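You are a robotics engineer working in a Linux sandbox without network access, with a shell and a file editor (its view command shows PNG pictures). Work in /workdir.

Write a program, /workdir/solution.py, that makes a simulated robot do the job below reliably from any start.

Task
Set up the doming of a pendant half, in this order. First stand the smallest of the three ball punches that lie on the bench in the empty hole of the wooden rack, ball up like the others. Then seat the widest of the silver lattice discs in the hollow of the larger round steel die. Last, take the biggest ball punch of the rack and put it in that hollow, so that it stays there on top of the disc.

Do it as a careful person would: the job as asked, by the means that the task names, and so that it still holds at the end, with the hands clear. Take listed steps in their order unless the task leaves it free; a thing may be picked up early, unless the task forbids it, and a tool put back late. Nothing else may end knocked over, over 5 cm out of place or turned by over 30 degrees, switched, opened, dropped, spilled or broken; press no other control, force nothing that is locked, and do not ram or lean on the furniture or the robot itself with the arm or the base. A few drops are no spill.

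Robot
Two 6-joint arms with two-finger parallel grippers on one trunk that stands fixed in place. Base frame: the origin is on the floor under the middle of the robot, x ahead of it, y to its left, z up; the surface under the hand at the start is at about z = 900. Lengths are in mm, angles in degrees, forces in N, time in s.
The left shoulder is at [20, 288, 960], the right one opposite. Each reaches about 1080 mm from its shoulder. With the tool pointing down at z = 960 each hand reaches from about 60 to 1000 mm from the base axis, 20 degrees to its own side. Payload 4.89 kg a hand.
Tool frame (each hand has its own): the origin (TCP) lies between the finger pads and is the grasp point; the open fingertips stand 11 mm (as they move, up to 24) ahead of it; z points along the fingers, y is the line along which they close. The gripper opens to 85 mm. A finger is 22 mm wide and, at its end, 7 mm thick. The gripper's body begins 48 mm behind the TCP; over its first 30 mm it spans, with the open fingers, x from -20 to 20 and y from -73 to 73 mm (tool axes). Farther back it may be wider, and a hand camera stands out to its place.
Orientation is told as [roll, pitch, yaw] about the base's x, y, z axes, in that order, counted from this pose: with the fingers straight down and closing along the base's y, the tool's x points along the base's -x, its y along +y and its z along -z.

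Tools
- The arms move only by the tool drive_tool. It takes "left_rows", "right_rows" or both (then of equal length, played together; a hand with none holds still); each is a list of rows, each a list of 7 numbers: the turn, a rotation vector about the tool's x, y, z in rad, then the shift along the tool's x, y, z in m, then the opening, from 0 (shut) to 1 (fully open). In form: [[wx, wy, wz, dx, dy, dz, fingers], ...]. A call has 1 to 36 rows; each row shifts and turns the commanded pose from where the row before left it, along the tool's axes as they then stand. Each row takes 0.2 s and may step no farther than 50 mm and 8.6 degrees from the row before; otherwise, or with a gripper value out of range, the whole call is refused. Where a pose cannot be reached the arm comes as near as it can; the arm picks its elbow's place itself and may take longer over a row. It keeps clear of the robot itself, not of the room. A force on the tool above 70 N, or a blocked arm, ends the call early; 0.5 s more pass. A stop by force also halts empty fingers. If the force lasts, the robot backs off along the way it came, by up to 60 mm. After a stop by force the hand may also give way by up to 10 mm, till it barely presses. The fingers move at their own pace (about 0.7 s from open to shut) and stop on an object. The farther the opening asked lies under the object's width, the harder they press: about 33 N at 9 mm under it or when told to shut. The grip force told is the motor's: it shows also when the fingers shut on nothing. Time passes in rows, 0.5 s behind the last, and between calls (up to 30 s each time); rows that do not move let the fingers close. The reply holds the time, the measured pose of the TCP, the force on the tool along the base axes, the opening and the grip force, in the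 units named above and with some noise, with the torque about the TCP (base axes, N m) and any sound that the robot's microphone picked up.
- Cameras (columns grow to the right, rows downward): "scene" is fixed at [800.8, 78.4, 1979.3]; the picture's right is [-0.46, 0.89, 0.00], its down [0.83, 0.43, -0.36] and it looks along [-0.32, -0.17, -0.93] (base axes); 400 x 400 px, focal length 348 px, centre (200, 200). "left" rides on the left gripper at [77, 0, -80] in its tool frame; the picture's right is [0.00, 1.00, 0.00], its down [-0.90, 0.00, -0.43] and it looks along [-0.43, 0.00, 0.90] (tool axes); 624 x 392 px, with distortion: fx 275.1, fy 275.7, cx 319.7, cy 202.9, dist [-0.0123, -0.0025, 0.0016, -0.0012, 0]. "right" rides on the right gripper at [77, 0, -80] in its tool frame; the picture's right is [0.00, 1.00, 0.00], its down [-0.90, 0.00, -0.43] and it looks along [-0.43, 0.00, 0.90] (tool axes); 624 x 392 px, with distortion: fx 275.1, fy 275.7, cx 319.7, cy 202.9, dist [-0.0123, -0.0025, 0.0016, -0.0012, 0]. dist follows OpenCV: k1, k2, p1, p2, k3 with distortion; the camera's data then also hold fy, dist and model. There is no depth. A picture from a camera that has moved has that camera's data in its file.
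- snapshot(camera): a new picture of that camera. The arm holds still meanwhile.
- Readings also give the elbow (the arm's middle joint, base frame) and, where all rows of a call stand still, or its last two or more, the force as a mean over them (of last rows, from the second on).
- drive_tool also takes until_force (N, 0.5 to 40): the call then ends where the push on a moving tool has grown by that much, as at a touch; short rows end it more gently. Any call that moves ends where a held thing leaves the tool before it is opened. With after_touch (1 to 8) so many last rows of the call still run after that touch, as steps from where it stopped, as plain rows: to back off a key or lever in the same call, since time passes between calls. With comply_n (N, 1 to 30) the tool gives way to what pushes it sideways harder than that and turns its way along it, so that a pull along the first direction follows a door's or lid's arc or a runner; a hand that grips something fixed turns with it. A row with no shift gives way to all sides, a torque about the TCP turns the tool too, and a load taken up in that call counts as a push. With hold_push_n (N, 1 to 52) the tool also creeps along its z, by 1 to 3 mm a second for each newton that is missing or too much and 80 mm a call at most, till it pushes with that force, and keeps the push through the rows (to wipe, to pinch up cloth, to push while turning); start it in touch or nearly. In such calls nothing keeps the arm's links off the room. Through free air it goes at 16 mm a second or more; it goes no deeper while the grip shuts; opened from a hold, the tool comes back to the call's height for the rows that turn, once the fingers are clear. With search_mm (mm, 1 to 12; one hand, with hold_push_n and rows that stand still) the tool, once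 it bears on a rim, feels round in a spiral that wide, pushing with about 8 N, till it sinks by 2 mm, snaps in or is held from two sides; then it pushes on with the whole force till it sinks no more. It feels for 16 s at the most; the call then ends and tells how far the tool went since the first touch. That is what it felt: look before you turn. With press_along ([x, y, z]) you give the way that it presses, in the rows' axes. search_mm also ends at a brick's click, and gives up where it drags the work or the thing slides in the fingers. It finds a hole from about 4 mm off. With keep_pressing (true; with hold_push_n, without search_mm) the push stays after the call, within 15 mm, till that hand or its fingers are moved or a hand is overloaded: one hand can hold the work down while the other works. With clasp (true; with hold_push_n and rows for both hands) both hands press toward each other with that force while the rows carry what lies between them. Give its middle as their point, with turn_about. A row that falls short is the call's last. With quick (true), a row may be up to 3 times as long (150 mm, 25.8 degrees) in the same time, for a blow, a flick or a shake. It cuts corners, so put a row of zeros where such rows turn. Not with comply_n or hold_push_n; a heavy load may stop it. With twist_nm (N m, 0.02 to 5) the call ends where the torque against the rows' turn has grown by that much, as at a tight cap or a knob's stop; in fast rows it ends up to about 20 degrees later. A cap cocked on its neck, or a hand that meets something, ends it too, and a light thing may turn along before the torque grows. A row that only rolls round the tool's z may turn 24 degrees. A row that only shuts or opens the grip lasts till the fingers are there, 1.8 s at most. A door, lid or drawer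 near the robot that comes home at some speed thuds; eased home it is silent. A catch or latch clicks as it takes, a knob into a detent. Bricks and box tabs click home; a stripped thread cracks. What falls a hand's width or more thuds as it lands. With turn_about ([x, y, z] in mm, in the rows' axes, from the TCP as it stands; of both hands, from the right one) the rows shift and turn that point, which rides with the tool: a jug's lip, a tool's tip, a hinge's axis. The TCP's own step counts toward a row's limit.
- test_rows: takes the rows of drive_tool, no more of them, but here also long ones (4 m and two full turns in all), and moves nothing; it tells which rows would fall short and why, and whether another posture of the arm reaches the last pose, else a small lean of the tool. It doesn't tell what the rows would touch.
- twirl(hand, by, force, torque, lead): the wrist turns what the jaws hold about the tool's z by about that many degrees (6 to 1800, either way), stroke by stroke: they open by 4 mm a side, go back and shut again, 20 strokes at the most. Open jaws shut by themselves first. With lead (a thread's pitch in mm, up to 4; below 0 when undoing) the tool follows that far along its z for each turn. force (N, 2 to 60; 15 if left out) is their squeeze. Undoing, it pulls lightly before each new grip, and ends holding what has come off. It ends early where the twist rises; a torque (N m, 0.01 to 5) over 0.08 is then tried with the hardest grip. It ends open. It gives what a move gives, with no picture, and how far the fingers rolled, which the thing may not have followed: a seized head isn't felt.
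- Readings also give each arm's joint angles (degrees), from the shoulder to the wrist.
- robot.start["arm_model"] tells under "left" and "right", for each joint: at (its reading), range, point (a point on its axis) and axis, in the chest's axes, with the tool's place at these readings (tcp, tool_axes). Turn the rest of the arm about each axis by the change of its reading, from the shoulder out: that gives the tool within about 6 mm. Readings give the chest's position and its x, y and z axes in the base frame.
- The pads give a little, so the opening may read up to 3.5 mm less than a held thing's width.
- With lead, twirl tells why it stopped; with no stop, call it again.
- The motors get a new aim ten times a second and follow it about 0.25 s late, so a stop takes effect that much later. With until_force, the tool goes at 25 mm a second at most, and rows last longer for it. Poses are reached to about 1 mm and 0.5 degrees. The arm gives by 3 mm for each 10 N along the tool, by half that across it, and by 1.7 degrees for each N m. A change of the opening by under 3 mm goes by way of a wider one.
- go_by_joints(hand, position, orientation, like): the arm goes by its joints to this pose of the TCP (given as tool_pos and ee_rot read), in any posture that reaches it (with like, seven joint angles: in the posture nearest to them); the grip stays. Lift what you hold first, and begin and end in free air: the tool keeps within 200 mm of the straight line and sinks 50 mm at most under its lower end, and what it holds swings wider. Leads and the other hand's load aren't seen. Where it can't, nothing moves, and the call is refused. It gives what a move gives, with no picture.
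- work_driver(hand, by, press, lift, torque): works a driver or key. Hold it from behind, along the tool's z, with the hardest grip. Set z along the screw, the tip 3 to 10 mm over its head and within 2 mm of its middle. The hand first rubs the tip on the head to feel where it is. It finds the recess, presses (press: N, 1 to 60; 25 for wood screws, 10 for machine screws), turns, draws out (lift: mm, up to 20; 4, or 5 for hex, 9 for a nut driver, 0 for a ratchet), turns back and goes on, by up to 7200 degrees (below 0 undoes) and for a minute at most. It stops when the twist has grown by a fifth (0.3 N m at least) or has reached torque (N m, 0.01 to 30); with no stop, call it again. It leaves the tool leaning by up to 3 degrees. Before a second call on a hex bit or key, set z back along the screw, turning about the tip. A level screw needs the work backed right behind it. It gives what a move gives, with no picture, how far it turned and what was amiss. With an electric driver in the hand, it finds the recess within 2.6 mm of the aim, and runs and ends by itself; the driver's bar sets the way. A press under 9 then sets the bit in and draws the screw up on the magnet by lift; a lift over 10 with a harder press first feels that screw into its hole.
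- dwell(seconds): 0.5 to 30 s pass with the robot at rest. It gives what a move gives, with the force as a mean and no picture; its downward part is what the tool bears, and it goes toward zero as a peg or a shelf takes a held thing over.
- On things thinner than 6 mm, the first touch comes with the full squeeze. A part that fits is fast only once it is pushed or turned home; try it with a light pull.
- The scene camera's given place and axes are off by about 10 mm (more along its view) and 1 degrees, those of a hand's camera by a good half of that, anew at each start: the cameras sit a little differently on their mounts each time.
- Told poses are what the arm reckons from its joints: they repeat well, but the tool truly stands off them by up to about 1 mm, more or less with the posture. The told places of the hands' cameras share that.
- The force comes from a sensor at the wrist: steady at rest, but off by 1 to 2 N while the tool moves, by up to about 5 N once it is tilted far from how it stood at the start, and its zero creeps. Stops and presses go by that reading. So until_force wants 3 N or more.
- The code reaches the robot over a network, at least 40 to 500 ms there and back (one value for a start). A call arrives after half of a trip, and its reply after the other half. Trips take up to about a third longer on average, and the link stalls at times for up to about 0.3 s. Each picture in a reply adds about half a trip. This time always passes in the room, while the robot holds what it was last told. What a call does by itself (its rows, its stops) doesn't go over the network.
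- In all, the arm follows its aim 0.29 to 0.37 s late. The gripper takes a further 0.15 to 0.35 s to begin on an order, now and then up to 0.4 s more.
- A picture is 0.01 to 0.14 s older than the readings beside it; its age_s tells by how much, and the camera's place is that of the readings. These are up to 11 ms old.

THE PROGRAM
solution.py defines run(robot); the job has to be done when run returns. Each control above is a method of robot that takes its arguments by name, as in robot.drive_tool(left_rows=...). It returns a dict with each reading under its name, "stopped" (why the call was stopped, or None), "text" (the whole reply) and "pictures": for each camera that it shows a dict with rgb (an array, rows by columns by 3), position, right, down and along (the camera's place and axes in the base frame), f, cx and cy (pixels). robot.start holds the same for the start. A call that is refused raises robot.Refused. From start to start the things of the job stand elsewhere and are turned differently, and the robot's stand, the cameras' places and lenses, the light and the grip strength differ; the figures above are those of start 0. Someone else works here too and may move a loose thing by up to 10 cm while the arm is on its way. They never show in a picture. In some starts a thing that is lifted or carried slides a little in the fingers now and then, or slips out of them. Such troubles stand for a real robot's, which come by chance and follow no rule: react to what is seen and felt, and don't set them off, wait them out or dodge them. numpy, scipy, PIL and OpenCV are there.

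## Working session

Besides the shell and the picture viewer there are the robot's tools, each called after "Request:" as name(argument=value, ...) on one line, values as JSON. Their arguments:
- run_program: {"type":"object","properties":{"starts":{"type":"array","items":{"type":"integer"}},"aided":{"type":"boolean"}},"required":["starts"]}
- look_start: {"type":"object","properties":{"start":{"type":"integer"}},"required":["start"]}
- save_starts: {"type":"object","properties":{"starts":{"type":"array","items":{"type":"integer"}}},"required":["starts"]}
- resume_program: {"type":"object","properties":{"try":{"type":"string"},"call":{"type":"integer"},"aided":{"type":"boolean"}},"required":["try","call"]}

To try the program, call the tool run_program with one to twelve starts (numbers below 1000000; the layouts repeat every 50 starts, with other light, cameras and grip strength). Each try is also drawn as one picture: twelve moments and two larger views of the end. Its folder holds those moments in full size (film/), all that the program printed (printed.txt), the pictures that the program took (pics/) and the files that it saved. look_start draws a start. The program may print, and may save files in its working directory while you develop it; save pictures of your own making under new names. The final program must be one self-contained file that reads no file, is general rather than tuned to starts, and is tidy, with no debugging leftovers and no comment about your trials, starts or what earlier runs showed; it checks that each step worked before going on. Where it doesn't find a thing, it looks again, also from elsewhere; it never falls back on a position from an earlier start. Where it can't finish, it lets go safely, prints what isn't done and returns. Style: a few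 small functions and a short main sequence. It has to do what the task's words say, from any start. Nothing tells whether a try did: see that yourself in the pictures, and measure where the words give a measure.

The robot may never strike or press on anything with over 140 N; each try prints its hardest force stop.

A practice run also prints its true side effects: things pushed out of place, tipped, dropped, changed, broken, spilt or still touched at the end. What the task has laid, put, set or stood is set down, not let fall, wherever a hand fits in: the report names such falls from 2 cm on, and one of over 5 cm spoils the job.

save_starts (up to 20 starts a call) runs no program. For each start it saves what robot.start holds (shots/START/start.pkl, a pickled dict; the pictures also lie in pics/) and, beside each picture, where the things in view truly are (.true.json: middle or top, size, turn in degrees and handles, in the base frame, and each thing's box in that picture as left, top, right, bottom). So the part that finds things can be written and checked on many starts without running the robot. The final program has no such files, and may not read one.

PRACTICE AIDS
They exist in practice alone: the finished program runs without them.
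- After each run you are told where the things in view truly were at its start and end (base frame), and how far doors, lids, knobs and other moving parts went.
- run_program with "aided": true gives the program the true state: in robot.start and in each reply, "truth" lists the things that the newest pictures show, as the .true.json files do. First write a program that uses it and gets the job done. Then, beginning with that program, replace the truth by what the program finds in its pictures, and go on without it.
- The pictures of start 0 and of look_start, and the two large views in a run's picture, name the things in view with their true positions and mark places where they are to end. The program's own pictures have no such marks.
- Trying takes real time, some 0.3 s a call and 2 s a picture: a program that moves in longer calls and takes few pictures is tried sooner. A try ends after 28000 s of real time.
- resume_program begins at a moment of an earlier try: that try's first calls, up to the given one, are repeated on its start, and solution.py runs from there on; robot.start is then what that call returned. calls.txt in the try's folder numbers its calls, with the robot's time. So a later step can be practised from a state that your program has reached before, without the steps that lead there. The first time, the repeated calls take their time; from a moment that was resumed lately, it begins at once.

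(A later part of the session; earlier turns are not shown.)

```bash
cd /workdir && ls && cat build.sh && wc -l parts/*.py && cat parts/a_geometry.py parts/b_vision.py
```

```text
build.sh
dev
parts
pics
runs
shots
solution.py
start0
t1.py
t10.py
t11.py
t12.py
t2.py
t3.py
t4.py
t5.py
t6.py
t7.py
t8.py
t9.py
tr.py
cd /workdir; cat parts/a_geometry.py parts/b_vision.py parts/c_hand.py parts/d_task.py > solution.py
[ "$1" = final ] || cat parts/spy.py >> solution.py
python -c "import ast;ast.parse(open('solution.py').read())"; wc -l solution.py
  145 parts/a_geometry.py
  160 parts/aided.py
  183 parts/b_vision.py
  172 parts/c_hand.py
  324 parts/d_task.py
   27 parts/probe.py
   43 parts/spy.py
 1054 total
"""Sets up the doming of a pendant half, working from the two hand cameras.

Lengths are in mm and angles in degrees. A hand's orientation is a yaw and a tilt: with a
positive tilt the fingers point toward the yaw's heading and the camera hangs below them.
"""
from collections import namedtuple
from contextlib import suppress
from functools import partial

import cv2
import numpy as np
from scipy.ndimage import map_coordinates
from scipy.optimize import least_squares, minimize
from scipy.spatial.transform import Rotation

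UP = np.array([0.0, 0.0, 1.0])
TCP = np.zeros(3)
CAMERA = np.array([77.0, 0.0, -80.0])
GAZE = np.array([-0.156, 0.0, 0.988])  # a line of sight that passes clear of the fingers
STRAIGHT_DOWN = -9  # the tilt that makes this line vertical
GAZE_ASIDE = np.array([-0.143, 0.39, 0.91])  # one that also passes the big ball when it is held
FINGER_HALF_WIDTH = 11.0
FINGER_ROW = 230  # picture row where the fingers begin
LAMP_CORNER, LAMP_BERTH = np.array([725.0, -540.0]), 140.0  # a lamp hangs beyond and to the right of this

SMALL_BALL, SMALL_SHAFT = 12.5, 7.2  # radii
BIG_BALL, BIG_SHAFT = 16.0, 7.8
GREY = 0.9  # only this much of a polished ball looks grey; its rim mirrors the wood
SHAFT_LENGTH = 78.0  # from the ball's centre to the tail
RACK_LENGTH, RACK_WIDTH, RACK_HEIGHT = 270.0, 60.0, 40.0
HOLE_RADIUS, HOLE_DEPTH, HOLE_PITCH = 7.2, 32.0, 52.0
RACKED_BALL_HEIGHT = RACK_HEIGHT - HOLE_DEPTH + SHAFT_LENGTH
DISC_RADIUS, DISC_HEIGHT = 21.0, 4.3
DIE_RADIUS, DIE_HEIGHT = 55.5, 74.0
HOLLOW_RADIUS = 31.7
SEAT_DEPTH, BALL_DEPTH = 23.0, 9.0  # under the die's top: the seated disc's rim, the centre of the ball on it


class Trouble(Exception):
    """A step went wrong and has to be begun again."""


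class OutOfReach(Trouble):
    """The hand cannot get to a place: the arm does not reach it, or something is in the way."""


# ---------------------------------------------------------------- geometry

def unit(vector):
    return vector / np.linalg.norm(vector)


def heading(yaw):
    return np.array([np.cos(np.radians(yaw)), np.sin(np.radians(yaw)), 0.0])


def bearing(vector):
    return np.degrees(np.arctan2(vector[1], vector[0]))


def apart(a, b):
    """Level distance between two points."""
    return np.hypot(a[0] - b[0], a[1] - b[1])


def tool_axes(yaw, tilt, roll=0.0):
    turn = Rotation.from_euler("xyz", [roll, -tilt, yaw], degrees=True)
    return turn.as_matrix() @ np.diag([-1.0, 1.0, -1.0])


def fingertips(opening):
    """Middle of the fingers' ends in the tool frame; they advance as they shut."""
    return (np.sqrt(57.15**2 - (opening / 2 - 5.5) ** 2) - 32.5) * UP


def level_grid(centre, half, pitch):
    steps = np.arange(-half, half + pitch / 2, pitch)
    return centre + np.dstack([*np.meshgrid(steps, steps, indexing="ij"), np.zeros((len(steps),) * 2)])


def shaft_direction(yaw, rise):
    return np.sqrt(1 - (rise / SHAFT_LENGTH) ** 2) * heading(yaw) + rise / SHAFT_LENGTH * UP


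# An outline is a pair of arrays: points on a thing's edge as seen from eye, and outward normals.

def circle_outline(radius, centre, yaw=0, eye=None, axis=UP):
    angles = np.linspace(0, 2 * np.pi, 48, endpoint=False)
    normals = np.c_[np.cos(angles), np.sin(angles)] @ np.linalg.svd(axis[None])[2][1:]
    return centre + radius * normals, normals


def ball_outline(radius, centre, yaw, eye):
    return circle_outline(GREY * radius, centre, axis=eye - centre)


def punch_outline(ball_radius, shaft_radius, ball, yaw, eye, rise=None):
    """A punch with its shaft toward yaw: lying on the bench, or with its tail this far over the ball."""
    along = shaft_direction(yaw, shaft_radius - ball_radius if rise is None else rise)
    tail = ball + SHAFT_LENGTH * along
    sight = unit(tail - eye)
    side = unit(np.cross(along, sight))
    back = unit(np.cross(side, eye - ball))
    back *= -np.sign(back @ along)
    lip = np.cross(along, side)
    lip *= -np.sign((lip @ sight) * (along @ sight))
    arc, end = np.radians(np.linspace(-130, 130, 32)), np.radians(np.linspace(-50, 50, 10))
    round_ball = np.outer(np.cos(arc), back) + np.outer(np.sin(arc), side)
    round_tail = np.outer(np.cos(end), lip) + np.outer(np.sin(end), side)
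    shaft, flank = np.linspace(ball + 1.3 * ball_radius * along, tail - 3 * along, 18), 0.93 * shaft_radius
    points = [ball + GREY * ball_radius * round_ball, shaft + flank * side, shaft - flank * side, tail + flank * round_tail]
    return np.vstack(points), np.vstack([round_ball, [side] * 18, [-side] * 18, [along] * 10])


def rack_outline(centre, yaw, eye):
    along, across = heading(yaw), heading(yaw + 90)
    points, normals = [], []
    for out, reach, run, length in ((across, RACK_WIDTH, along, RACK_LENGTH), (along, RACK_LENGTH, across, RACK_WIDTH)):
        line = np.outer(np.arange(5, length, 5) - length / 2, run)
        for normal in (out, -out):
            points.append(centre + line + normal * reach / 2)
            normals.append([normal] * len(line))
    return np.vstack(points), np.vstack(normals)


# height: of the outline over the bench; layer: what rises by about `contrast` across it, going outward.
Shape = namedtuple("Shape", "name outline height layer contrast yaws", defaults=[[0]])
ANY_YAW = range(0, 360, 8)
SMALL_PUNCH = Shape("small punch", partial(punch_outline, SMALL_BALL, SMALL_SHAFT), SMALL_BALL, "warm", 0.3, ANY_YAW)
BIG_PUNCH = Shape("big punch", partial(punch_outline, BIG_BALL, BIG_SHAFT), BIG_BALL, "warm", 0.27, ANY_YAW)
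RACK = Shape("rack", rack_outline, RACK_HEIGHT, "untan", 0.08, range(0, 180, 3))
HOLE = Shape("empty hole", partial(circle_outline, HOLE_RADIUS), RACK_HEIGHT, "light", 0.9)
SMALL_IN_RACK = Shape("small ball", partial(ball_outline, SMALL_BALL), RACKED_BALL_HEIGHT, "warm", 0.25)
BIG_IN_RACK = Shape("big ball", partial(ball_outline, BIG_BALL), RACKED_BALL_HEIGHT, "warm", 0.25)
DISC = Shape("lattice disc", partial(circle_outline, DISC_RADIUS), DISC_HEIGHT, "warm", 0.2)
DIE = Shape("large die", partial(circle_outline, HOLLOW_RADIUS), DIE_HEIGHT, "light", 0.7)
SEATED_DISC = Shape("seated disc", partial(circle_outline, DISC_RADIUS), DIE_HEIGHT - SEAT_DEPTH, "gloom", 0.4)

Sighting = namedtuple("Sighting", "place yaw quality")
LIKELY, SURE = 0.55, 0.85  # qualities of a sighting

# What a hand holds: its shape, a point of it in the tool frame, that point's height and the hand's
# tilt when it lies on the bench, its width in the grip, and how far it may hang under the TCP.
Load = namedtuple("Load", "shape point height tilt width hang")


# ---------------------------------------------------------------- vision

class Camera:
    """A hand camera at the moment of a picture, corrected by how it sits on its mount."""

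    def __init__(self, picture, mount):
        axes = Rotation.from_matrix(np.c_[picture["right"], picture["down"], picture["along"]])
        self.eye = np.asarray(picture["position"], float) + axes.apply(mount[3:6])
        self.axes = (axes * Rotation.from_rotvec(np.radians(mount[:3]))).as_matrix()
        self.focus = np.array([picture["f"], picture.get("fy", picture["f"])])
        self.centre = np.array([picture["cx"], picture["cy"]]) - 0.5
        self.lens = picture.get("dist", np.zeros(5))

    def distort(self, flat):
        k1, k2, p1, p2, k3 = self.lens
        x, y = flat[..., 0], flat[..., 1]
        r = np.minimum(x * x + y * y, 4)
        gain = 1 + r * (k1 + r * (k2 + r * k3))
        return np.stack([x * gain + 2 * p1 * x * y + p2 * (r + 2 * x * x),
                         y * gain + 2 * p2 * x * y + p1 * (r + 2 * y * y)], -1)

    def pixels(self, points):
        seen = (points - self.eye) @ self.axes
        return self.distort(seen[..., :2] / np.maximum(seen[..., 2:], 1)) * self.focus + self.centre

    def on_level(self, pixels, z):
        """The points at height z that these pixels show."""
        flat = seen = (pixels - self.centre) / self.focus
        for _ in range(3):
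            flat = flat + seen - self.distort(flat)
        rays = np.concatenate([flat, np.ones_like(flat[..., :1])], -1) @ self.axes.T
        return self.eye + rays * (z - self.eye[2]) / rays[..., 2:]


class View(Camera):
    """A picture as layers of log colour ratios, which shadows and exposure hardly change."""

    def __init__(self, picture, mount, bench):
        super().__init__(picture, mount)
        self.bench = bench
        rgb = cv2.GaussianBlur(picture["rgb"].astype(np.float32), (0, 0), 0.7) + 8
        red, green, blue = np.log(rgb).transpose(2, 0, 1)
        light, redness = np.log(rgb.sum(2)), red - green
        smooth = cv2.GaussianBlur(np.dstack([redness, green - blue]), (0, 0), 1.3)
        rows, columns = np.indices(light.shape)
        fingers = (rows > FINGER_ROW) & (abs(columns - self.centre[0]) < 150 + 1.2 * (rows - FINGER_ROW))
        free = np.pad(~fingers[1:-1, 1:-1], 1)
        bare = (smooth[..., 0] > 0.25) & (smooth[..., 1] < 0.8 * smooth[..., 0])
        filled = cv2.morphologyEx(light, cv2.MORPH_CLOSE, cv2.getStructuringElement(cv2.MORPH_ELLIPSE, (11, 11)))
        self.layers = {"light": light, "gloom": -filled, "warm": red - blue, "bars": green - cv2.GaussianBlur(green, (0, 0), 2.5), "untan": 0.3 * redness - green + blue,
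                       "free": free.astype(np.float32), "bench": (bare & free).astype(np.float32)}

    def sample(self, layer, points):
        pixels = self.pixels(points)
        return map_coordinates(self.layers[layer], [pixels[..., 1], pixels[..., 0]], order=1, mode="nearest")

    def edges(self, layer, outline, gap):
        """How much the layer rises across the outline at each of its points."""
        points, normals = outline
        inner, outer = self.sample(layer, np.array([points - gap * normals, points + gap * normals]))
        return outer - inner

    def fit(self, layer, outline, guess, gaps=(3.5, 1.2)):
        """The numbers near guess for which outline(numbers) lies best on the picture's edges."""
        for gap in gaps:
            simplex = guess + np.vstack([np.zeros(len(guess)), gap * np.eye(len(guess))])
            guess = minimize(lambda numbers: -self.edges(layer, outline(numbers), gap).mean(), guess, method="Nelder-Mead",
                             options={"initial_simplex": simplex, "xatol": 0.05, "fatol": 1}).x
        return guess

    def refine(self, shape, place, yaw=0.0):
        """Fit a shape near a known place; the quality is 1 where its whole outline shows."""
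        def outline(pose):
            return shape.outline(np.r_[pose[:2], self.bench + shape.height], pose[2] if len(pose) > 2 else yaw, self.eye)

        pose = self.fit(shape.layer, outline, np.r_[place[:2], [yaw] if len(shape.yaws) > 1 else []])
        gap = 0.8 + 1.2 * np.linalg.norm(self.eye - place) / self.focus[0]
        quality = np.clip(self.edges(shape.layer, outline(pose), gap) / shape.contrast, -1, 1).mean()
        return Sighting(np.r_[pose[:2], self.bench + shape.height], pose[2] if len(pose) > 2 else yaw, quality)

    def search(self, shape, pitch=2.0):
        """All sightings of a shape in this picture, the clearest first."""
        z = self.bench + shape.height
        grid = level_grid(self.on_level(self.centre, z), 1.2 * (self.eye[2] - z), pitch)
        free = self.sample("free", grid) > 0.99
        image = self.sample(shape.layer, grid)
        scores = []
        for yaw in shape.yaws:
            points, normals = shape.outline(TCP, yaw, 1e4 * UP)
            half = int(abs(points).max() / pitch) + 4
            kernel = np.zeros((2 * half + 1,) * 2, np.float32)
            for gap in (-3, -1.5, 1.5, 3):
                cells = np.rint((points + gap * normals)[:, :2] / pitch).astype(int) + half
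                np.add.at(kernel, tuple(cells.T), np.sign(gap) / 2 / len(points))
            scores.append(cv2.filter2D(image, -1, kernel) * free)
        best, which = np.max(scores, 0), np.argmax(scores, 0)
        peaks = np.argwhere((best == cv2.dilate(best, np.ones((21, 21)))) & (best > shape.contrast / 3))
        peaks = sorted(map(tuple, peaks), key=lambda cell: -best[cell])[:12]
        found = [self.refine(shape, grid[cell], shape.yaws[which[cell]]) for cell in peaks]
        return sorted((seen for seen in found if seen.quality >= LIKELY), key=lambda seen: -seen.quality)


def lattice_sag(above, aslant, centre):
    """How far a lattice disc's middle lies under its rim, by parallax; 0 if it is no lattice."""
    patch = level_grid(centre, DISC_RADIUS, 0.7).reshape(-1, 3)
    patch = patch[np.linalg.norm(patch - centre, axis=1) < DISC_RADIUS - 1]
    outward = np.sum((patch - centre) ** 2, axis=1, keepdims=True) / DISC_RADIUS**2
    pattern, pixels = above.sample("bars", patch), above.pixels(patch)
    fits = []
    for middle in np.arange(-1, 10, 0.5):
        for rim in np.arange(-1, 8, 0.5):
            surface = above.on_level(pixels, above.bench + middle + (rim - middle) * outward)
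            fits.append((np.corrcoef(pattern, aslant.sample("bars", surface))[0, 1], rim - middle))
    likeness, sag = max(fits)
    return sag if likeness > 0.5 else 0.0


def clearance(view, points, ignore=None):
    """How far each point lies from anything that is not bare bench, leaving out a disc at `ignore`."""
    pitch = 2.0
    grid = level_grid(np.r_[points.reshape(-1, 3).mean(0)[:2], view.bench], 400, pitch)
    taken = view.sample("bench", grid) < 0.5
    if ignore is not None:
        taken &= np.linalg.norm(grid - ignore, axis=2) > DISC_RADIUS + 5
    taken = cv2.morphologyEx(taken.astype(np.uint8), cv2.MORPH_OPEN, np.ones((3, 3)))
    room = pitch * cv2.distanceTransform(1 - taken, cv2.DIST_L2, 5)
    return map_coordinates(room, np.moveaxis((points - grid[0, 0])[..., :2] / pitch, -1, 0), order=1)


def wood_grain(view, grid):
    """The bench's grain as seen from above, and where it shows."""
    bare = cv2.erode((view.sample("bench", grid) > 0.99).astype(np.float32), np.ones((7, 7)))
    light = view.sample("light", grid) * bare
    fine, coarse = (cv2.GaussianBlur(light, (0, 0), blur) / (cv2.GaussianBlur(bare, (0, 0), blur) + 1e-3) for blur in (1, 4))
    return np.clip(fine - coarse, -0.08, 0.08) * bare, bare


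def grain_matches(first, second, grid, reach, half=20):
    """Pairs of bench points at which two grain images show the same patch of wood."""
    pairs = []
    for i in range(half + reach, len(grid) - half - reach, half):
        for j in range(half + reach, len(grid) - half - reach, half):
            patch = np.s_[i - half:i + half + 1, j - half:j + half + 1]
            if min(first[1][patch].mean(), second[1][patch].mean()) < 0.9:
                continue
            around = second[0][i - half - reach:i + half + reach + 1, j - half - reach:j + half + reach + 1]
            score = cv2.matchTemplate(around, first[0][patch], cv2.TM_CCOEFF_NORMED)
            a, b = np.unravel_index(score.argmax(), score.shape)
            if score[a, b] < 0.5 or min(a, b) < 1 or max(a, b) >= 2 * reach:
                continue
            q = score[a - 1:a + 2, b - 1:b + 2].astype(float)
            skew = (q[2, 2] + q[0, 0] - q[0, 2] - q[2, 0]) / 4
            bend = -np.array([[q[2, 1] + q[0, 1] - 2 * q[1, 1], skew], [skew, q[1, 2] + q[1, 0] - 2 * q[1, 1]]])
            if np.linalg.eigvalsh(bend)[0] > 0.004:
                shift = np.array([a, b]) - reach + np.linalg.solve(bend, [q[2, 1] - q[0, 1], q[1, 2] - q[1, 0]]) / 2
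                pairs.append([grid[i, j], grid[i, j] + [*shift, 0]])
    return np.reshape(pairs, (-1, 2, 3))


def solve_mount(pictures, centre):
    """The camera's mount error and the bench's height that make the grain agree in all pictures."""
    prior = np.r_[np.zeros(6), centre[2]]

    def misfit(guess, matches):
        cameras = [Camera(picture, guess) for picture in pictures]
        gaps = [cameras[i].on_level(a, guess[6]) - cameras[j].on_level(b, guess[6]) for i, j, a, b in matches]
        return np.r_[np.vstack(gaps)[:, :2].ravel(), (guess - prior) * [0.3, 0.3, 0.3, 0.03, 0.03, 0.03, 0.01]]

    guess = prior
    for reach in (16, 4, 3):
        views = [View(picture, guess, guess[6]) for picture in pictures]
        grid = level_grid(np.r_[centre[:2], guess[6]], 200, 1.0)
        grains = [wood_grain(view, grid) for view in views]
        matches = []
        for i, j in zip(*np.triu_indices(len(views), 1)):
            pairs = grain_matches(grains[i], grains[j], grid, reach)
            matches.append((i, j, views[i].pixels(pairs[:, 0]), views[j].pixels(pairs[:, 1])))
        for loss in ("soft_l1", "cauchy"):
            guess = least_squares(misfit, guess, loss=loss, f_scale=0.5, args=(matches,)).x
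    agreeing = np.count_nonzero(abs(misfit(guess, matches)) < 0.5)
    return guess[:6], guess[6], agreeing
```

```bash
cd /workdir && cat parts/c_hand.py parts/d_task.py parts/spy.py
```

```text
# ---------------------------------------------------------------- a hand

class Hand:
    """One arm with its gripper and camera."""

    def __init__(self, robot, side, last_seen):
        self.robot, self.side, self.last_seen = robot, side, last_seen
        self.outward = 1 if side == "left" else -1
        self.model = {key: np.array(value) for key, value in robot.start["arm_model"][side].items()}
        self.mount, self.bench = np.zeros(6), 900.0
        self.opening, self.load = 85.0, None
        self.read(robot.start)

    def read(self, reply):
        self.pos = np.array(reply[f"{self.side}_tool_pos"], float)
        self.joints = np.array(reply[f"{self.side}_joint angles"], float)
        self.width = reply[f"{self.side}_width"]
        roll, pitch, yaw = reply[f"{self.side}_ee_rot"]
        wound = self.outward * (self.joints[6] - self.joints[0])
        self.yaw, self.tilt = yaw + 360 * round((wound - yaw) / 360), -pitch
        self.axes = tool_axes(yaw, -pitch, roll)

    def at(self, point):
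        """Where a point of the tool frame is."""
        return self.pos + self.axes @ point

    def in_tool(self, place):
        """A place between the shut fingers as a point of the tool frame."""
        return (place - self.pos) @ self.axes * [1, 0, 1]

    def skeleton(self, angles):
        """The places of the joints, with the TCP last, and the tool's axes at these joint angles."""
        points, axes = np.vstack([self.model["point"], self.model["tcp"]]), self.model["tool_axes"].T
        turns = Rotation.from_rotvec(self.model["axis"] * np.radians(angles - self.model["at"])[:, None]).as_matrix()
        for joint in reversed(range(len(turns))):
            points[joint:] = points[joint] + (points[joint:] - points[joint]) @ turns[joint].T
            axes = turns[joint] @ axes
        return points + self.robot.start["chest position"], axes

    def reaches(self, goal, yaw, tilt, point=TCP):
        """Whether the joints allow this pose, with the arm clear of the bench's edge and of the lamp."""
        axes = tool_axes(yaw, tilt)

        def misfit(angles):
            points, turned = self.skeleton(angles)
            return np.r_[points[-1] + axes @ point - goal, 200 * (turned - axes).ravel(), angles[2]]

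        low, high = self.model["range"].T + [[3], [-3]]
        low[0], low[2], high[2], low[3] = -22, -2, 2, 15
        seed = np.clip(np.r_[self.model["at"][:6], self.outward * yaw], low + 1, high - 1)
        solved = least_squares(misfit, seed, bounds=(low, high), max_nfev=40)
        from_lamp = np.maximum((LAMP_CORNER - self.skeleton(solved.x)[0][:, :2]) * [1, -1], 0)
        return (solved.cost < 1 and abs(self.outward * (solved.x[6] - solved.x[0]) - yaw) < 120
                and np.hypot(*from_lamp.T).min() > LAMP_BERTH)

    def first_reachable(self, goal, poses, point=TCP):
        """The first (yaw, tilt) in which the hand can bring this point to the goal."""
        for yaw, tilt in poses:
            if self.reaches(goal, yaw, tilt, point):
                return yaw, tilt
        raise OutOfReach(f"the {self.side} hand cannot reach {np.round(goal)}")

    def drive(self, rows, **options):
        """Run the rows; tell whether a touch that was asked for ended them."""
        for first in range(0, len(rows), 36):
            reply = self.robot.drive_tool(**{f"{self.side}_rows": rows[first:first + 36]}, **options)
            self.read(reply)
            if self.load and self.width < self.load.width - 4:
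                name, self.load = self.load.shape.name, None
                self.last_seen[name] = self.pos
                raise Trouble(f"the {name} slipped out of the fingers")
            if reply["stopped"] and not options:
                raise Trouble(reply["stopped"])
            if reply["stopped"]:
                return True
        return False

    def move(self, goal, yaw=None, tilt=None, point=TCP, step=40, turn=6, **options):
        """Bring a point of the tool frame to the goal in a straight line, in rows of this step and turn."""
        start = np.r_[self.at(point), self.yaw, self.tilt]
        end = np.r_[goal, self.yaw if yaw is None else yaw, self.tilt if tilt is None else tilt]
        count = int(max(np.linalg.norm((end - start)[:3]) / step, np.linalg.norm((end - start)[3:]) / turn)) + 1
        pos, axes, rows = self.pos, self.axes, []
        for pose in np.linspace(start, end, count + 1)[1:]:
            next_axes = tool_axes(*pose[3:])
            next_pos = pose[:3] - next_axes @ point
            spin, shift = Rotation.from_matrix(axes.T @ next_axes).as_rotvec(), (next_pos - pos) @ axes / 1000
            rows.append(np.r_[spin, shift, self.opening / 85].tolist())
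            pos, axes = next_pos, next_axes
        return self.drive(rows, **options)

    def feel(self, goal, point, step=1.0, force=3.5):
        """Move gently toward the goal; tell whether something was touched on the way."""
        return self.move(goal, point=point, step=step, until_force=force)

    def approach(self, goal, point=TCP, step=5, force=5):
        """Move gently to a goal that should be free."""
        if self.feel(goal, point, step, force):
            raise OutOfReach(f"something is in the way at {np.round(goal)}")

    def land(self, place, point, slack):
        """Lower a point of the tool frame until it touches, which has to be within this slack of the place."""
        touched = self.feel(place + slack * UP, point, step=4) or self.feel(place - slack * UP, point, step=0.8, force=3)
        if not touched or self.at(point)[2] > place[2] + slack + 2:
            raise Trouble(f"nothing to come to rest on at {np.round(place)}")

    def travel_height(self):
        return self.bench + 125 + (self.load.hang if self.load else 25)

    def rise(self):
        if self.pos[2] < self.travel_height() - 20:
            self.move(np.r_[self.pos[:2], self.travel_height()], step=25)

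    def fly(self, goal, yaw, tilt, point=TCP):
        """Go to a pose over the top of everything that stands on the bench."""
        pos = goal - tool_axes(yaw, tilt) @ point
        self.rise()
        if pos[2] < self.travel_height() - 20:
            self.move(np.r_[pos[:2], self.travel_height()], yaw, tilt)
            self.approach(pos)
        else:
            self.move(pos, yaw, tilt)

    def park(self):
        self.fly(np.array([400, 320 * self.outward, self.bench + 250]), 0, 0)

    def grip(self, opening):
        self.opening = float(opening)
        self.drive([[0, 0, 0, 0, 0, 0, self.opening / 85]])

    def take(self, load, opening=0):
        """Shut the fingers on a thing and make sure that it is in them."""
        self.grip(opening)
        if abs(self.width - load.width) > 2.5:
            raise Trouble(f"the grip closed on {self.width:.0f} mm, not {load.width:.0f} mm")
        self.load = load

    def release(self, opening, back=50):
        """Open the fingers and draw them straight back."""
        self.load = None
        self.grip(opening)
        self.move(self.at(-back * UP), step=10)

    def picture(self):
        self.read(self.robot.dwell(seconds=0.5))
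        return self.robot.snapshot(camera=self.side)["pictures"][self.side]

    def look(self):
        return View(self.picture(), self.mount, self.bench)

    def inspect(self, place, distance, yaw=0, tilt=STRAIGHT_DOWN, gaze=GAZE):
        """Look at a place from this distance, as near to the given orientation as the arm allows."""
        point = CAMERA + distance * gaze
        poses = [(yaw + swing, tilt + lean) for lean in range(0, 41, 5) for swing in (0, 45, -45)]
        self.fly(place, *self.first_reachable(place, poses, point), point)
        return self.look()

    def calibrate(self):
        """Find how the camera sits and how high the bench is, from several views of its grain."""
        for x, y in ((430, 200), (400, 80), (500, 120)):
            centre, pictures = np.array([x, y * self.outward, self.bench]), []
            for yaw, tilt, distance in ((0, 0, 260), (60, 0, 260), (50, -25, 260), (0, -25, 320),
                                        (-50, -25, 260), (-60, 0, 260), (0, 25, 330), (0, 10, 220)):
                self.fly(centre, yaw, tilt, CAMERA + distance * GAZE)
                pictures.append(self.picture())
            mount, bench, agreeing = solve_mount(pictures, centre)
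            if agreeing > 500:
                self.mount, self.bench = mount, bench
                return
        raise Trouble(f"the {self.side} camera could not be calibrated")


# ---------------------------------------------------------------- finding things

def viewpoints(hand, shape):
    """Places on the bench to look at, beginning where the thing was last seen."""
    places = [np.array([x, y * hand.outward, hand.bench]) for y in (230, 0, 380, -200) for x in (480, 640, 780, 340)]
    if shape.name not in hand.last_seen:
        return places
    last = np.r_[hand.last_seen[shape.name][:2], hand.bench]
    return [last] + sorted(places, key=partial(apart, last))


def close_look(hand, shape, place, distance, gaze):
    """Look from right above a place until the thing stays where it was just seen; None if it is not there."""
    with suppress(OutOfReach):
        for _ in range(4):
            view = hand.inspect(place, distance, gaze=gaze)
            found = [seen for seen in view.search(shape) if seen.quality >= SURE and apart(seen.place, place) < 130]
            if not found:
                break
            seen = max(found, key=lambda seen: seen.quality - apart(seen.place, place) / 1000)
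            if apart(seen.place, place) < 15:
                return seen, view
            place = seen.place
    return None


def sightings(hand, shape, distance=220, gaze=GAZE):
    """Yield each thing of this shape with a close view of it, looking from one place after another."""
    tried = []
    for spot in viewpoints(hand, shape):
        with suppress(OutOfReach):
            for hint in hand.inspect(spot, 340, gaze=gaze).search(shape)[:3]:
                if all(apart(hint.place, place) > 15 for place in tried):
                    tried.append(hint.place)
                    if found := close_look(hand, shape, hint.place, distance, gaze):
                        yield found


def find(hand, shape, distance=220, gaze=GAZE):
    for seen, view in sightings(hand, shape, distance, gaze):
        hand.last_seen[shape.name] = seen.place
        return seen, view
    raise Trouble(f"the {shape.name} is nowhere to be seen")


def confirm(hand, shape, seen):
    """Measure a thing once more from where the hand is now, in case it was moved."""
    again = hand.look().refine(shape, seen.place, seen.yaw)
    if again.quality < 0.75 or apart(again.place, seen.place) > 5:
        raise Trouble(f"the {shape.name} has been moved")
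    return again


def read_rack(hand, *shapes):
    """The yaw that faces the rack, and for each shape the hole or ball of the rack most like it."""
    rack, view = find(hand, RACK, 280)
    holes = [rack.place + index * HOLE_PITCH * heading(rack.yaw) for index in range(-2, 3)]
    best = [max((view.refine(shape, hole) for hole in holes), key=lambda seen: seen.quality) for shape in shapes]
    return (rack.yaw % 180 - 90, *best)


def disc_yaws(view, disc, die):
    """Yaws for gripping the disc, those that leave the most room round fingers and camera first."""
    yaws = np.arange(-150, 151, 10)
    ahead, beside = (np.array([heading(yaw + turn) for yaw in yaws]) for turn in (0, 90))
    fingers = [clearance(view, disc + side * 30 * beside, ignore=disc) - 13 for side in (1, -1)]
    knuckles = [clearance(view, disc + side * 50 * beside, ignore=disc) - 5 for side in (1, -1)]
    body = [np.linalg.norm((disc + offset - die)[:, :2], axis=1) - DIE_RADIUS - radius
            for offset, radius in ((-85 * ahead, 32), (50 * beside, 22), (-50 * beside, 22))]
    room = np.minimum(np.min(fingers + knuckles + body, axis=0), 20)
    return [yaws[i] for i in np.argsort(abs(yaws) / 100 - room) if room[i] >= min(room.max(), 3)]


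def find_disc(hand, die):
    """The widest lattice disc is the shallow dish; the others are flat or fully domed."""
    for disc, view in sightings(hand, DISC):
        yaws = disc_yaws(view, disc.place, die)
        if lattice_sag(view, hand.inspect(disc.place, 220, np.clip(yaws[0], -90, 90), 18), disc.place) > 1.5:
            hand.last_seen[DISC.name] = disc.place
            return disc, yaws
    raise Trouble("the dished lattice disc is nowhere to be seen")


# ---------------------------------------------------------------- picking up and putting down

def put_down(hand):
    """Lay what the hand holds on a free stretch of bench that both hands reach."""
    load, best = hand.load, []
    for x, y in ((400, 50), (400, -120), (520, 0)):
        centre = np.array([x, y, hand.bench])
        spots = level_grid(centre, 120, 10).reshape(-1, 3)
        strips = spots[:, None] + np.outer(np.arange(-90, 111, 10), heading(90))
        room = clearance(hand.inspect(centre, 340), strips).min(axis=1)
        best.append(max(zip(np.minimum(room, 60) - np.linalg.norm(spots - centre, axis=1) / 50, spots.tolist())))
        if best[-1][0] > 40:
            break
    spot = max(best)[1] + load.height * UP
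    hand.fly(spot + 40 * UP, -90, load.tilt, load.point)
    hand.feel(spot + 8 * UP, load.point, step=3) or hand.feel(spot - 10 * UP, load.point)
    hand.release(load.width + 18)
    hand.last_seen[load.shape.name] = spot


def grip_punch(hand, shape, grip_at=32, turns=(0, 180), tilt=0):
    """Grip a lying punch by its shaft, this far from the ball; give ball and tail in the tool frame."""
    ball_radius, shaft_radius = shape.outline.args
    punch, _ = find(hand, shape)
    tips = fingertips(2 * shaft_radius)
    lowest = hand.bench + 1.5 + FINGER_HALF_WIDTH * abs(np.sin(np.radians(tilt)))

    def grasp():
        return np.r_[(punch.place + grip_at * heading(punch.yaw))[:2], lowest]

    yaws = sorted(((punch.yaw + turn) % 360 + wind for turn in turns for wind in (0, -360)), key=abs)
    yaw, _ = hand.first_reachable(grasp(), [(yaw, tilt) for yaw in yaws], tips)
    hand.grip(2 * ball_radius + 8)
    hand.fly(grasp() + 60 * UP, yaw, tilt, tips)
    punch = confirm(hand, shape, punch)
    hand.approach(grasp() + 8 * UP, tips)
    hand.approach(grasp(), tips, step=2)
    ball = hand.in_tool(punch.place)
    tail = hand.in_tool(punch.place + SHAFT_LENGTH * shaft_direction(punch.yaw, shaft_radius - ball_radius))
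    hand.take(Load(shape, ball, ball_radius, tilt, 2 * shaft_radius, 70))
    return ball, tail


def pick_punch(hand, shape, grip_at, turn, tilt):
    """Grip a punch in just this way, moving it to a free place first if it lies awkwardly."""
    with suppress(OutOfReach):
        return grip_punch(hand, shape, grip_at, [turn], tilt)
    grip_punch(hand, shape)
    put_down(hand)
    return grip_punch(hand, shape, grip_at, [turn], tilt)


def pick_disc(hand, die):
    """Pinch the disc by its rim with the fingertips right down on the bench."""
    disc, yaws = find_disc(hand, die)
    tips = fingertips(50)
    yaw, tilt = hand.first_reachable(disc.place, [(yaw, tilt) for tilt in (5, 12, 20) for yaw in yaws], tips)
    hand.grip(50)
    hand.fly(disc.place + 50 * UP, yaw, tilt, tips)
    foot = np.r_[confirm(hand, DISC, disc).place[:2], hand.bench]
    hand.land(foot + FINGER_HALF_WIDTH * np.sin(np.radians(tilt)) * UP, tips, slack=5)
    hand.move(hand.pos + 1.5 * UP)
    hand.take(Load(DISC, hand.in_tool(foot), 0, tilt, 2 * DISC_RADIUS - 1.3, 25), opening=32)


def draw_big_punch(hand, yaw, ball):
    """Lift the big punch out of the rack by its ball."""
    pads = fingertips(2 * BIG_BALL) - 12 * UP
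    hand.grip(2 * BIG_BALL + 18)
    hand.fly(ball.place, yaw, -50, pads + 60 * UP)
    centre = confirm(hand, BIG_IN_RACK, ball).place
    hand.approach(centre, pads)
    hand.take(Load(BIG_PUNCH, pads, BIG_BALL, 34, 2 * BIG_BALL, 90))
    if hand.feel(centre + (HOLE_DEPTH + 12) * UP, pads, step=5, force=10):
        hand.feel(centre, pads)
        hand.release(2 * BIG_BALL + 18)
        raise Trouble("the big punch sticks in the rack")


def hover_over_die(hand, die, point, tilt):
    """Bring a point of the tool frame over the hollow, leaning no more than the arm's reach asks for."""
    leans = [(yaw, tilt + lean) for lean in range(0, 21, 3) for yaw in (0, -45)]
    hand.fly(die.place + 35 * UP, *hand.first_reachable(die.place + 80 * UP, leans, point), point)


# ---------------------------------------------------------------- the steps and their checks

def stand_small_punch(hand):
    ball, tail = pick_punch(hand, SMALL_PUNCH, grip_at=32, turn=180, tilt=-36)
    yaw, hole = read_rack(hand, HOLE)
    hole = hand.inspect(hole.place, 220, yaw).refine(HOLE, hole.place)
    if hole.quality < SURE:
        raise Trouble("the rack shows no empty hole")
    shaft = unit(tail - ball)
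    upright = np.degrees(np.arctan2(shaft[0], shaft[2]))
    hand.fly(hole.place + 15 * UP, yaw, upright, tail)
    hand.feel(hole.place + 5 * UP, tail, step=2) or hand.move(
        hole.place - (HOLE_DEPTH + 4) * UP, yaw, upright, tail, step=1.2, until_force=4)
    if hand.at(tail)[2] > hole.place[2] - 20:
        hand.drive([[0] * 7] * 10, hold_push_n=8, search_mm=6, press_along=shaft.tolist())
    if hand.at(tail)[2] > hole.place[2] - 12:
        raise Trouble("the small punch does not go into the hole")
    hand.release(2 * SMALL_BALL + 7, back=60)


def small_punch_stands(hand):
    _, hole, ball = read_rack(hand, HOLE, SMALL_IN_RACK)
    print("DBG stands", round(hole.quality, 2), round(ball.quality, 2))
    return hole.quality < SURE <= ball.quality


def lay_disc_in_die(hand):
    pick_disc(hand, find(hand, DIE)[0].place)
    die, _ = find(hand, DIE)
    hover_over_die(hand, die, hand.load.point, hand.load.tilt)
    hand.land(confirm(hand, DIE, die).place - 8 * UP, hand.load.point, slack=6)
    hand.release(2 * DISC_RADIUS + 2)


def look_into_die(hand):
    """The die and the disc in its hollow."""
    die, view = find(hand, DIE)
    guesses = [die.place] + [die.place + 8 * heading(yaw) for yaw in range(0, 360, 90)]
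    disc = max((view.refine(SEATED_DISC, guess) for guess in guesses), key=lambda seen: seen.quality)
    bars = view.sample("bars", level_grid(disc.place, 12, 0.7)).std()
    print("DBG seated", round(disc.quality, 2), round(bars, 3), round(apart(disc.place, die.place), 1))
    if disc.quality < LIKELY or bars < 0.13 or apart(disc.place, die.place) > 18:
        raise Trouble("the hollow shows no disc")
    return die, disc


def level_disc(hand):
    """A disc that lies askew is drawn down to the middle of the hollow with the shut fingertips."""
    die, disc = look_into_die(hand)
    if apart(die.place, disc.place) > 2:
        tips, offset = fingertips(0), (disc.place - die.place) * [1, 1, 0]
        hand.grip(0)
        hover_over_die(hand, die, tips, 0)
        hand.approach(die.place + offset, tips)
        hand.land(disc.place, tips, slack=10)
        hand.move(hand.at(tips) - offset, point=tips, step=0.5, hold_push_n=3)
        hand.move(hand.pos + 50 * UP, step=10)
        hand.grip(50)


def disc_is_level(hand):
    die, disc = look_into_die(hand)
    return apart(die.place, disc.place) < 4


def lay_out_big_punch(hand):
    """The rack offers only the ball, so the punch is laid down for the other hand to take by its shaft."""
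    yaw, ball = read_rack(hand, BIG_IN_RACK)
    print("DBG racked", round(ball.quality, 2))
    if ball.quality >= SURE:
        draw_big_punch(hand, yaw, ball)
    else:
        grip_punch(hand, BIG_PUNCH)
    put_down(hand)


def big_punch_lies_ready(hand):
    return BIG_PUNCH.name in hand.last_seen and find(hand, BIG_PUNCH)[0].place[1] < 180


def rest_big_punch(hand):
    """Set the ball on the disc, then lean the shaft over until the hollow's rim bears it."""
    ball, _ = pick_punch(hand, BIG_PUNCH, grip_at=55, turn=0, tilt=0)
    die, _ = find(hand, DIE, gaze=GAZE_ASIDE)
    yaw, tilt = hand.first_reachable(die.place + 100 * UP, [(yaw, 42) for yaw in (-45, 45, 0, -90)], ball)
    seat = die.place - 4 * heading(yaw) - BALL_DEPTH * UP
    hand.fly(seat + 55 * UP, yaw, tilt, ball)
    hand.land(seat, ball, slack=12)
    print("DBG ball", (hand.at(ball) - seat).round(1))
    hand.move(hand.at(ball), yaw, 24, ball, turn=0.5, until_force=3)
    hand.release(2 * BIG_BALL + 4)


def big_punch_rests(hand):
    die, view = find(hand, DIE)
    ball = die.place - BALL_DEPTH * UP
    outlines = [punch_outline(BIG_BALL, BIG_SHAFT, ball - back * heading(yaw), yaw, view.eye, rise=36)
                for yaw in range(0, 360, 3) for back in (-3, 0, 3, 6)]
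    best = max(np.median(abs(view.edges("light", outline, 2))[32:]) for outline in outlines)
    print("DBG rests", round(best, 2))
    return best > 0.25


# ---------------------------------------------------------------- the job

def let_go(hand):
    """Free the hand after a mishap, setting down whatever it still holds."""
    with suppress(Trouble):
        if hand.load:
            put_down(hand)
    if hand.load:
        hand.feel(hand.pos - 300 * UP, TCP, step=3)
    hand.release(min(max(hand.width + 15, hand.opening), 85), back=15)


def attempt(hand, action):
    try:
        return action(hand)
    except (Trouble, hand.robot.Refused) as trouble:
        print(f"Setback: {trouble}")
        let_go(hand)
        return False


def achieve(hand, step, check, tries=5):
    """Do a step, again if need be, until its check sees that it is done."""
    for _ in range(tries):
        attempt(hand, step)
        if attempt(hand, check):
            return True
    return False


def run(robot):
    last_seen = {}
    left, right = Hand(robot, "left", last_seen), Hand(robot, "right", last_seen)
    steps = [("stand the small punch in the rack", left, stand_small_punch, small_punch_stands),
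             ("lay the disc in the die", right, lay_disc_in_die, look_into_die),
             ("seat the disc level", right, level_disc, disc_is_level),
             ("take the big punch from the rack", left, lay_out_big_punch, big_punch_lies_ready),
             ("rest the big punch on the disc", right, rest_big_punch, big_punch_rests)]
    try:
        for hand in (left, right):
            hand.calibrate()
            hand.park()
        while steps:
            _, hand, step, check = steps[0]
            done = achieve(hand, step, check)
            hand.park()
            if not done:
                break
            steps.pop(0)
    except (Trouble, robot.Refused) as trouble:
        print(f"Giving up: {trouble}")
    print("Not done: " + "; ".join(name for name, *_ in steps) if steps else "The doming is set up.")


# ---- development only: records every picture with the readings and the truth
import pickle as _pickle
class Spy:
    def __init__(s, robot):
        s._r = robot; s.start = robot.start; s.Refused = robot.Refused; s.items = []; s.last = robot.start; s.tag = ''; s.n = 0; s.trace = open('trace.txt', 'w')
        s.truth = {t['name']: t for t in robot.start.get('truth') or []}
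    def __getattr__(s, name):
        f = getattr(s._r, name)
        def call(**k):
            r = f(**k); s.n += 1
            if name == 'snapshot':
                import sys
                fr = sys._getframe(1); names = []
                while fr and fr.f_code.co_name != 'run' and len(names) < 8: names.append(fr.f_code.co_name); fr = fr.f_back
                tr = {t['name']: t for t in r.get('truth') or []}; s.truth.update(tr)
                pic = dict(r['pictures'][k['camera']])
                s.items.append(dict(tag=s.tag or '<'.join(names[1:4]), call=s.n, side=k['camera'], pic=pic, truth=tr,
                                    r={a: b for a, b in s.last.items() if a not in ('pictures', 'truth')}))
                s.tag = ''
            elif 'left_tool_pos' in r:
                s.last = r
                import sys
                fr = sys._getframe(1); names = []
                while fr and fr.f_code.co_name != 'run' and len(names) < 8: names.append(fr.f_code.co_name); fr = fr.f_back
                sd = 'left' if 'left_rows' in k else 'right' if 'right_rows' in k else None
                if sd:
                    opt = {a: b for a, b in k.items() if 'rows' not in a}
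                    s.trace.write('%d t%.1f %s %s n%d %s pos %s rot %s F %s w %.1f g %.1f %s\n' % (s.n, r['time'], sd, '<'.join(names[1:5]), len(k[sd + '_rows']), opt or '', r[sd + '_tool_pos'], r[sd + '_ee_rot'], r[sd + '_force'], r[sd + '_width'], r[sd + '_grip_force'], (r['stopped'] or '')[:110])); s.trace.flush()
                if r.get('stopped') and 'as much as was asked' not in r['stopped']: print('   [call %d t %.0f] stopped:' % (s.n, r['time']), r['stopped'][:150])
                for line in r['text'].split('\n'):
                    if 'sound' in line or 'heard' in line: print('   [call %d]' % s.n, line)
            return r
        return call
_run = run
def run(robot):
    import contextlib
    spy = Spy(robot)
    try:
        with open('dbg.txt', 'w') as f, contextlib.redirect_stdout(f): _run(spy)
    finally:
        _pickle.dump(spy.items, open('log.pkl', 'wb')); print('calls', spy.n, 'pictures', len(spy.items), 'time', spy.last['time'])
```

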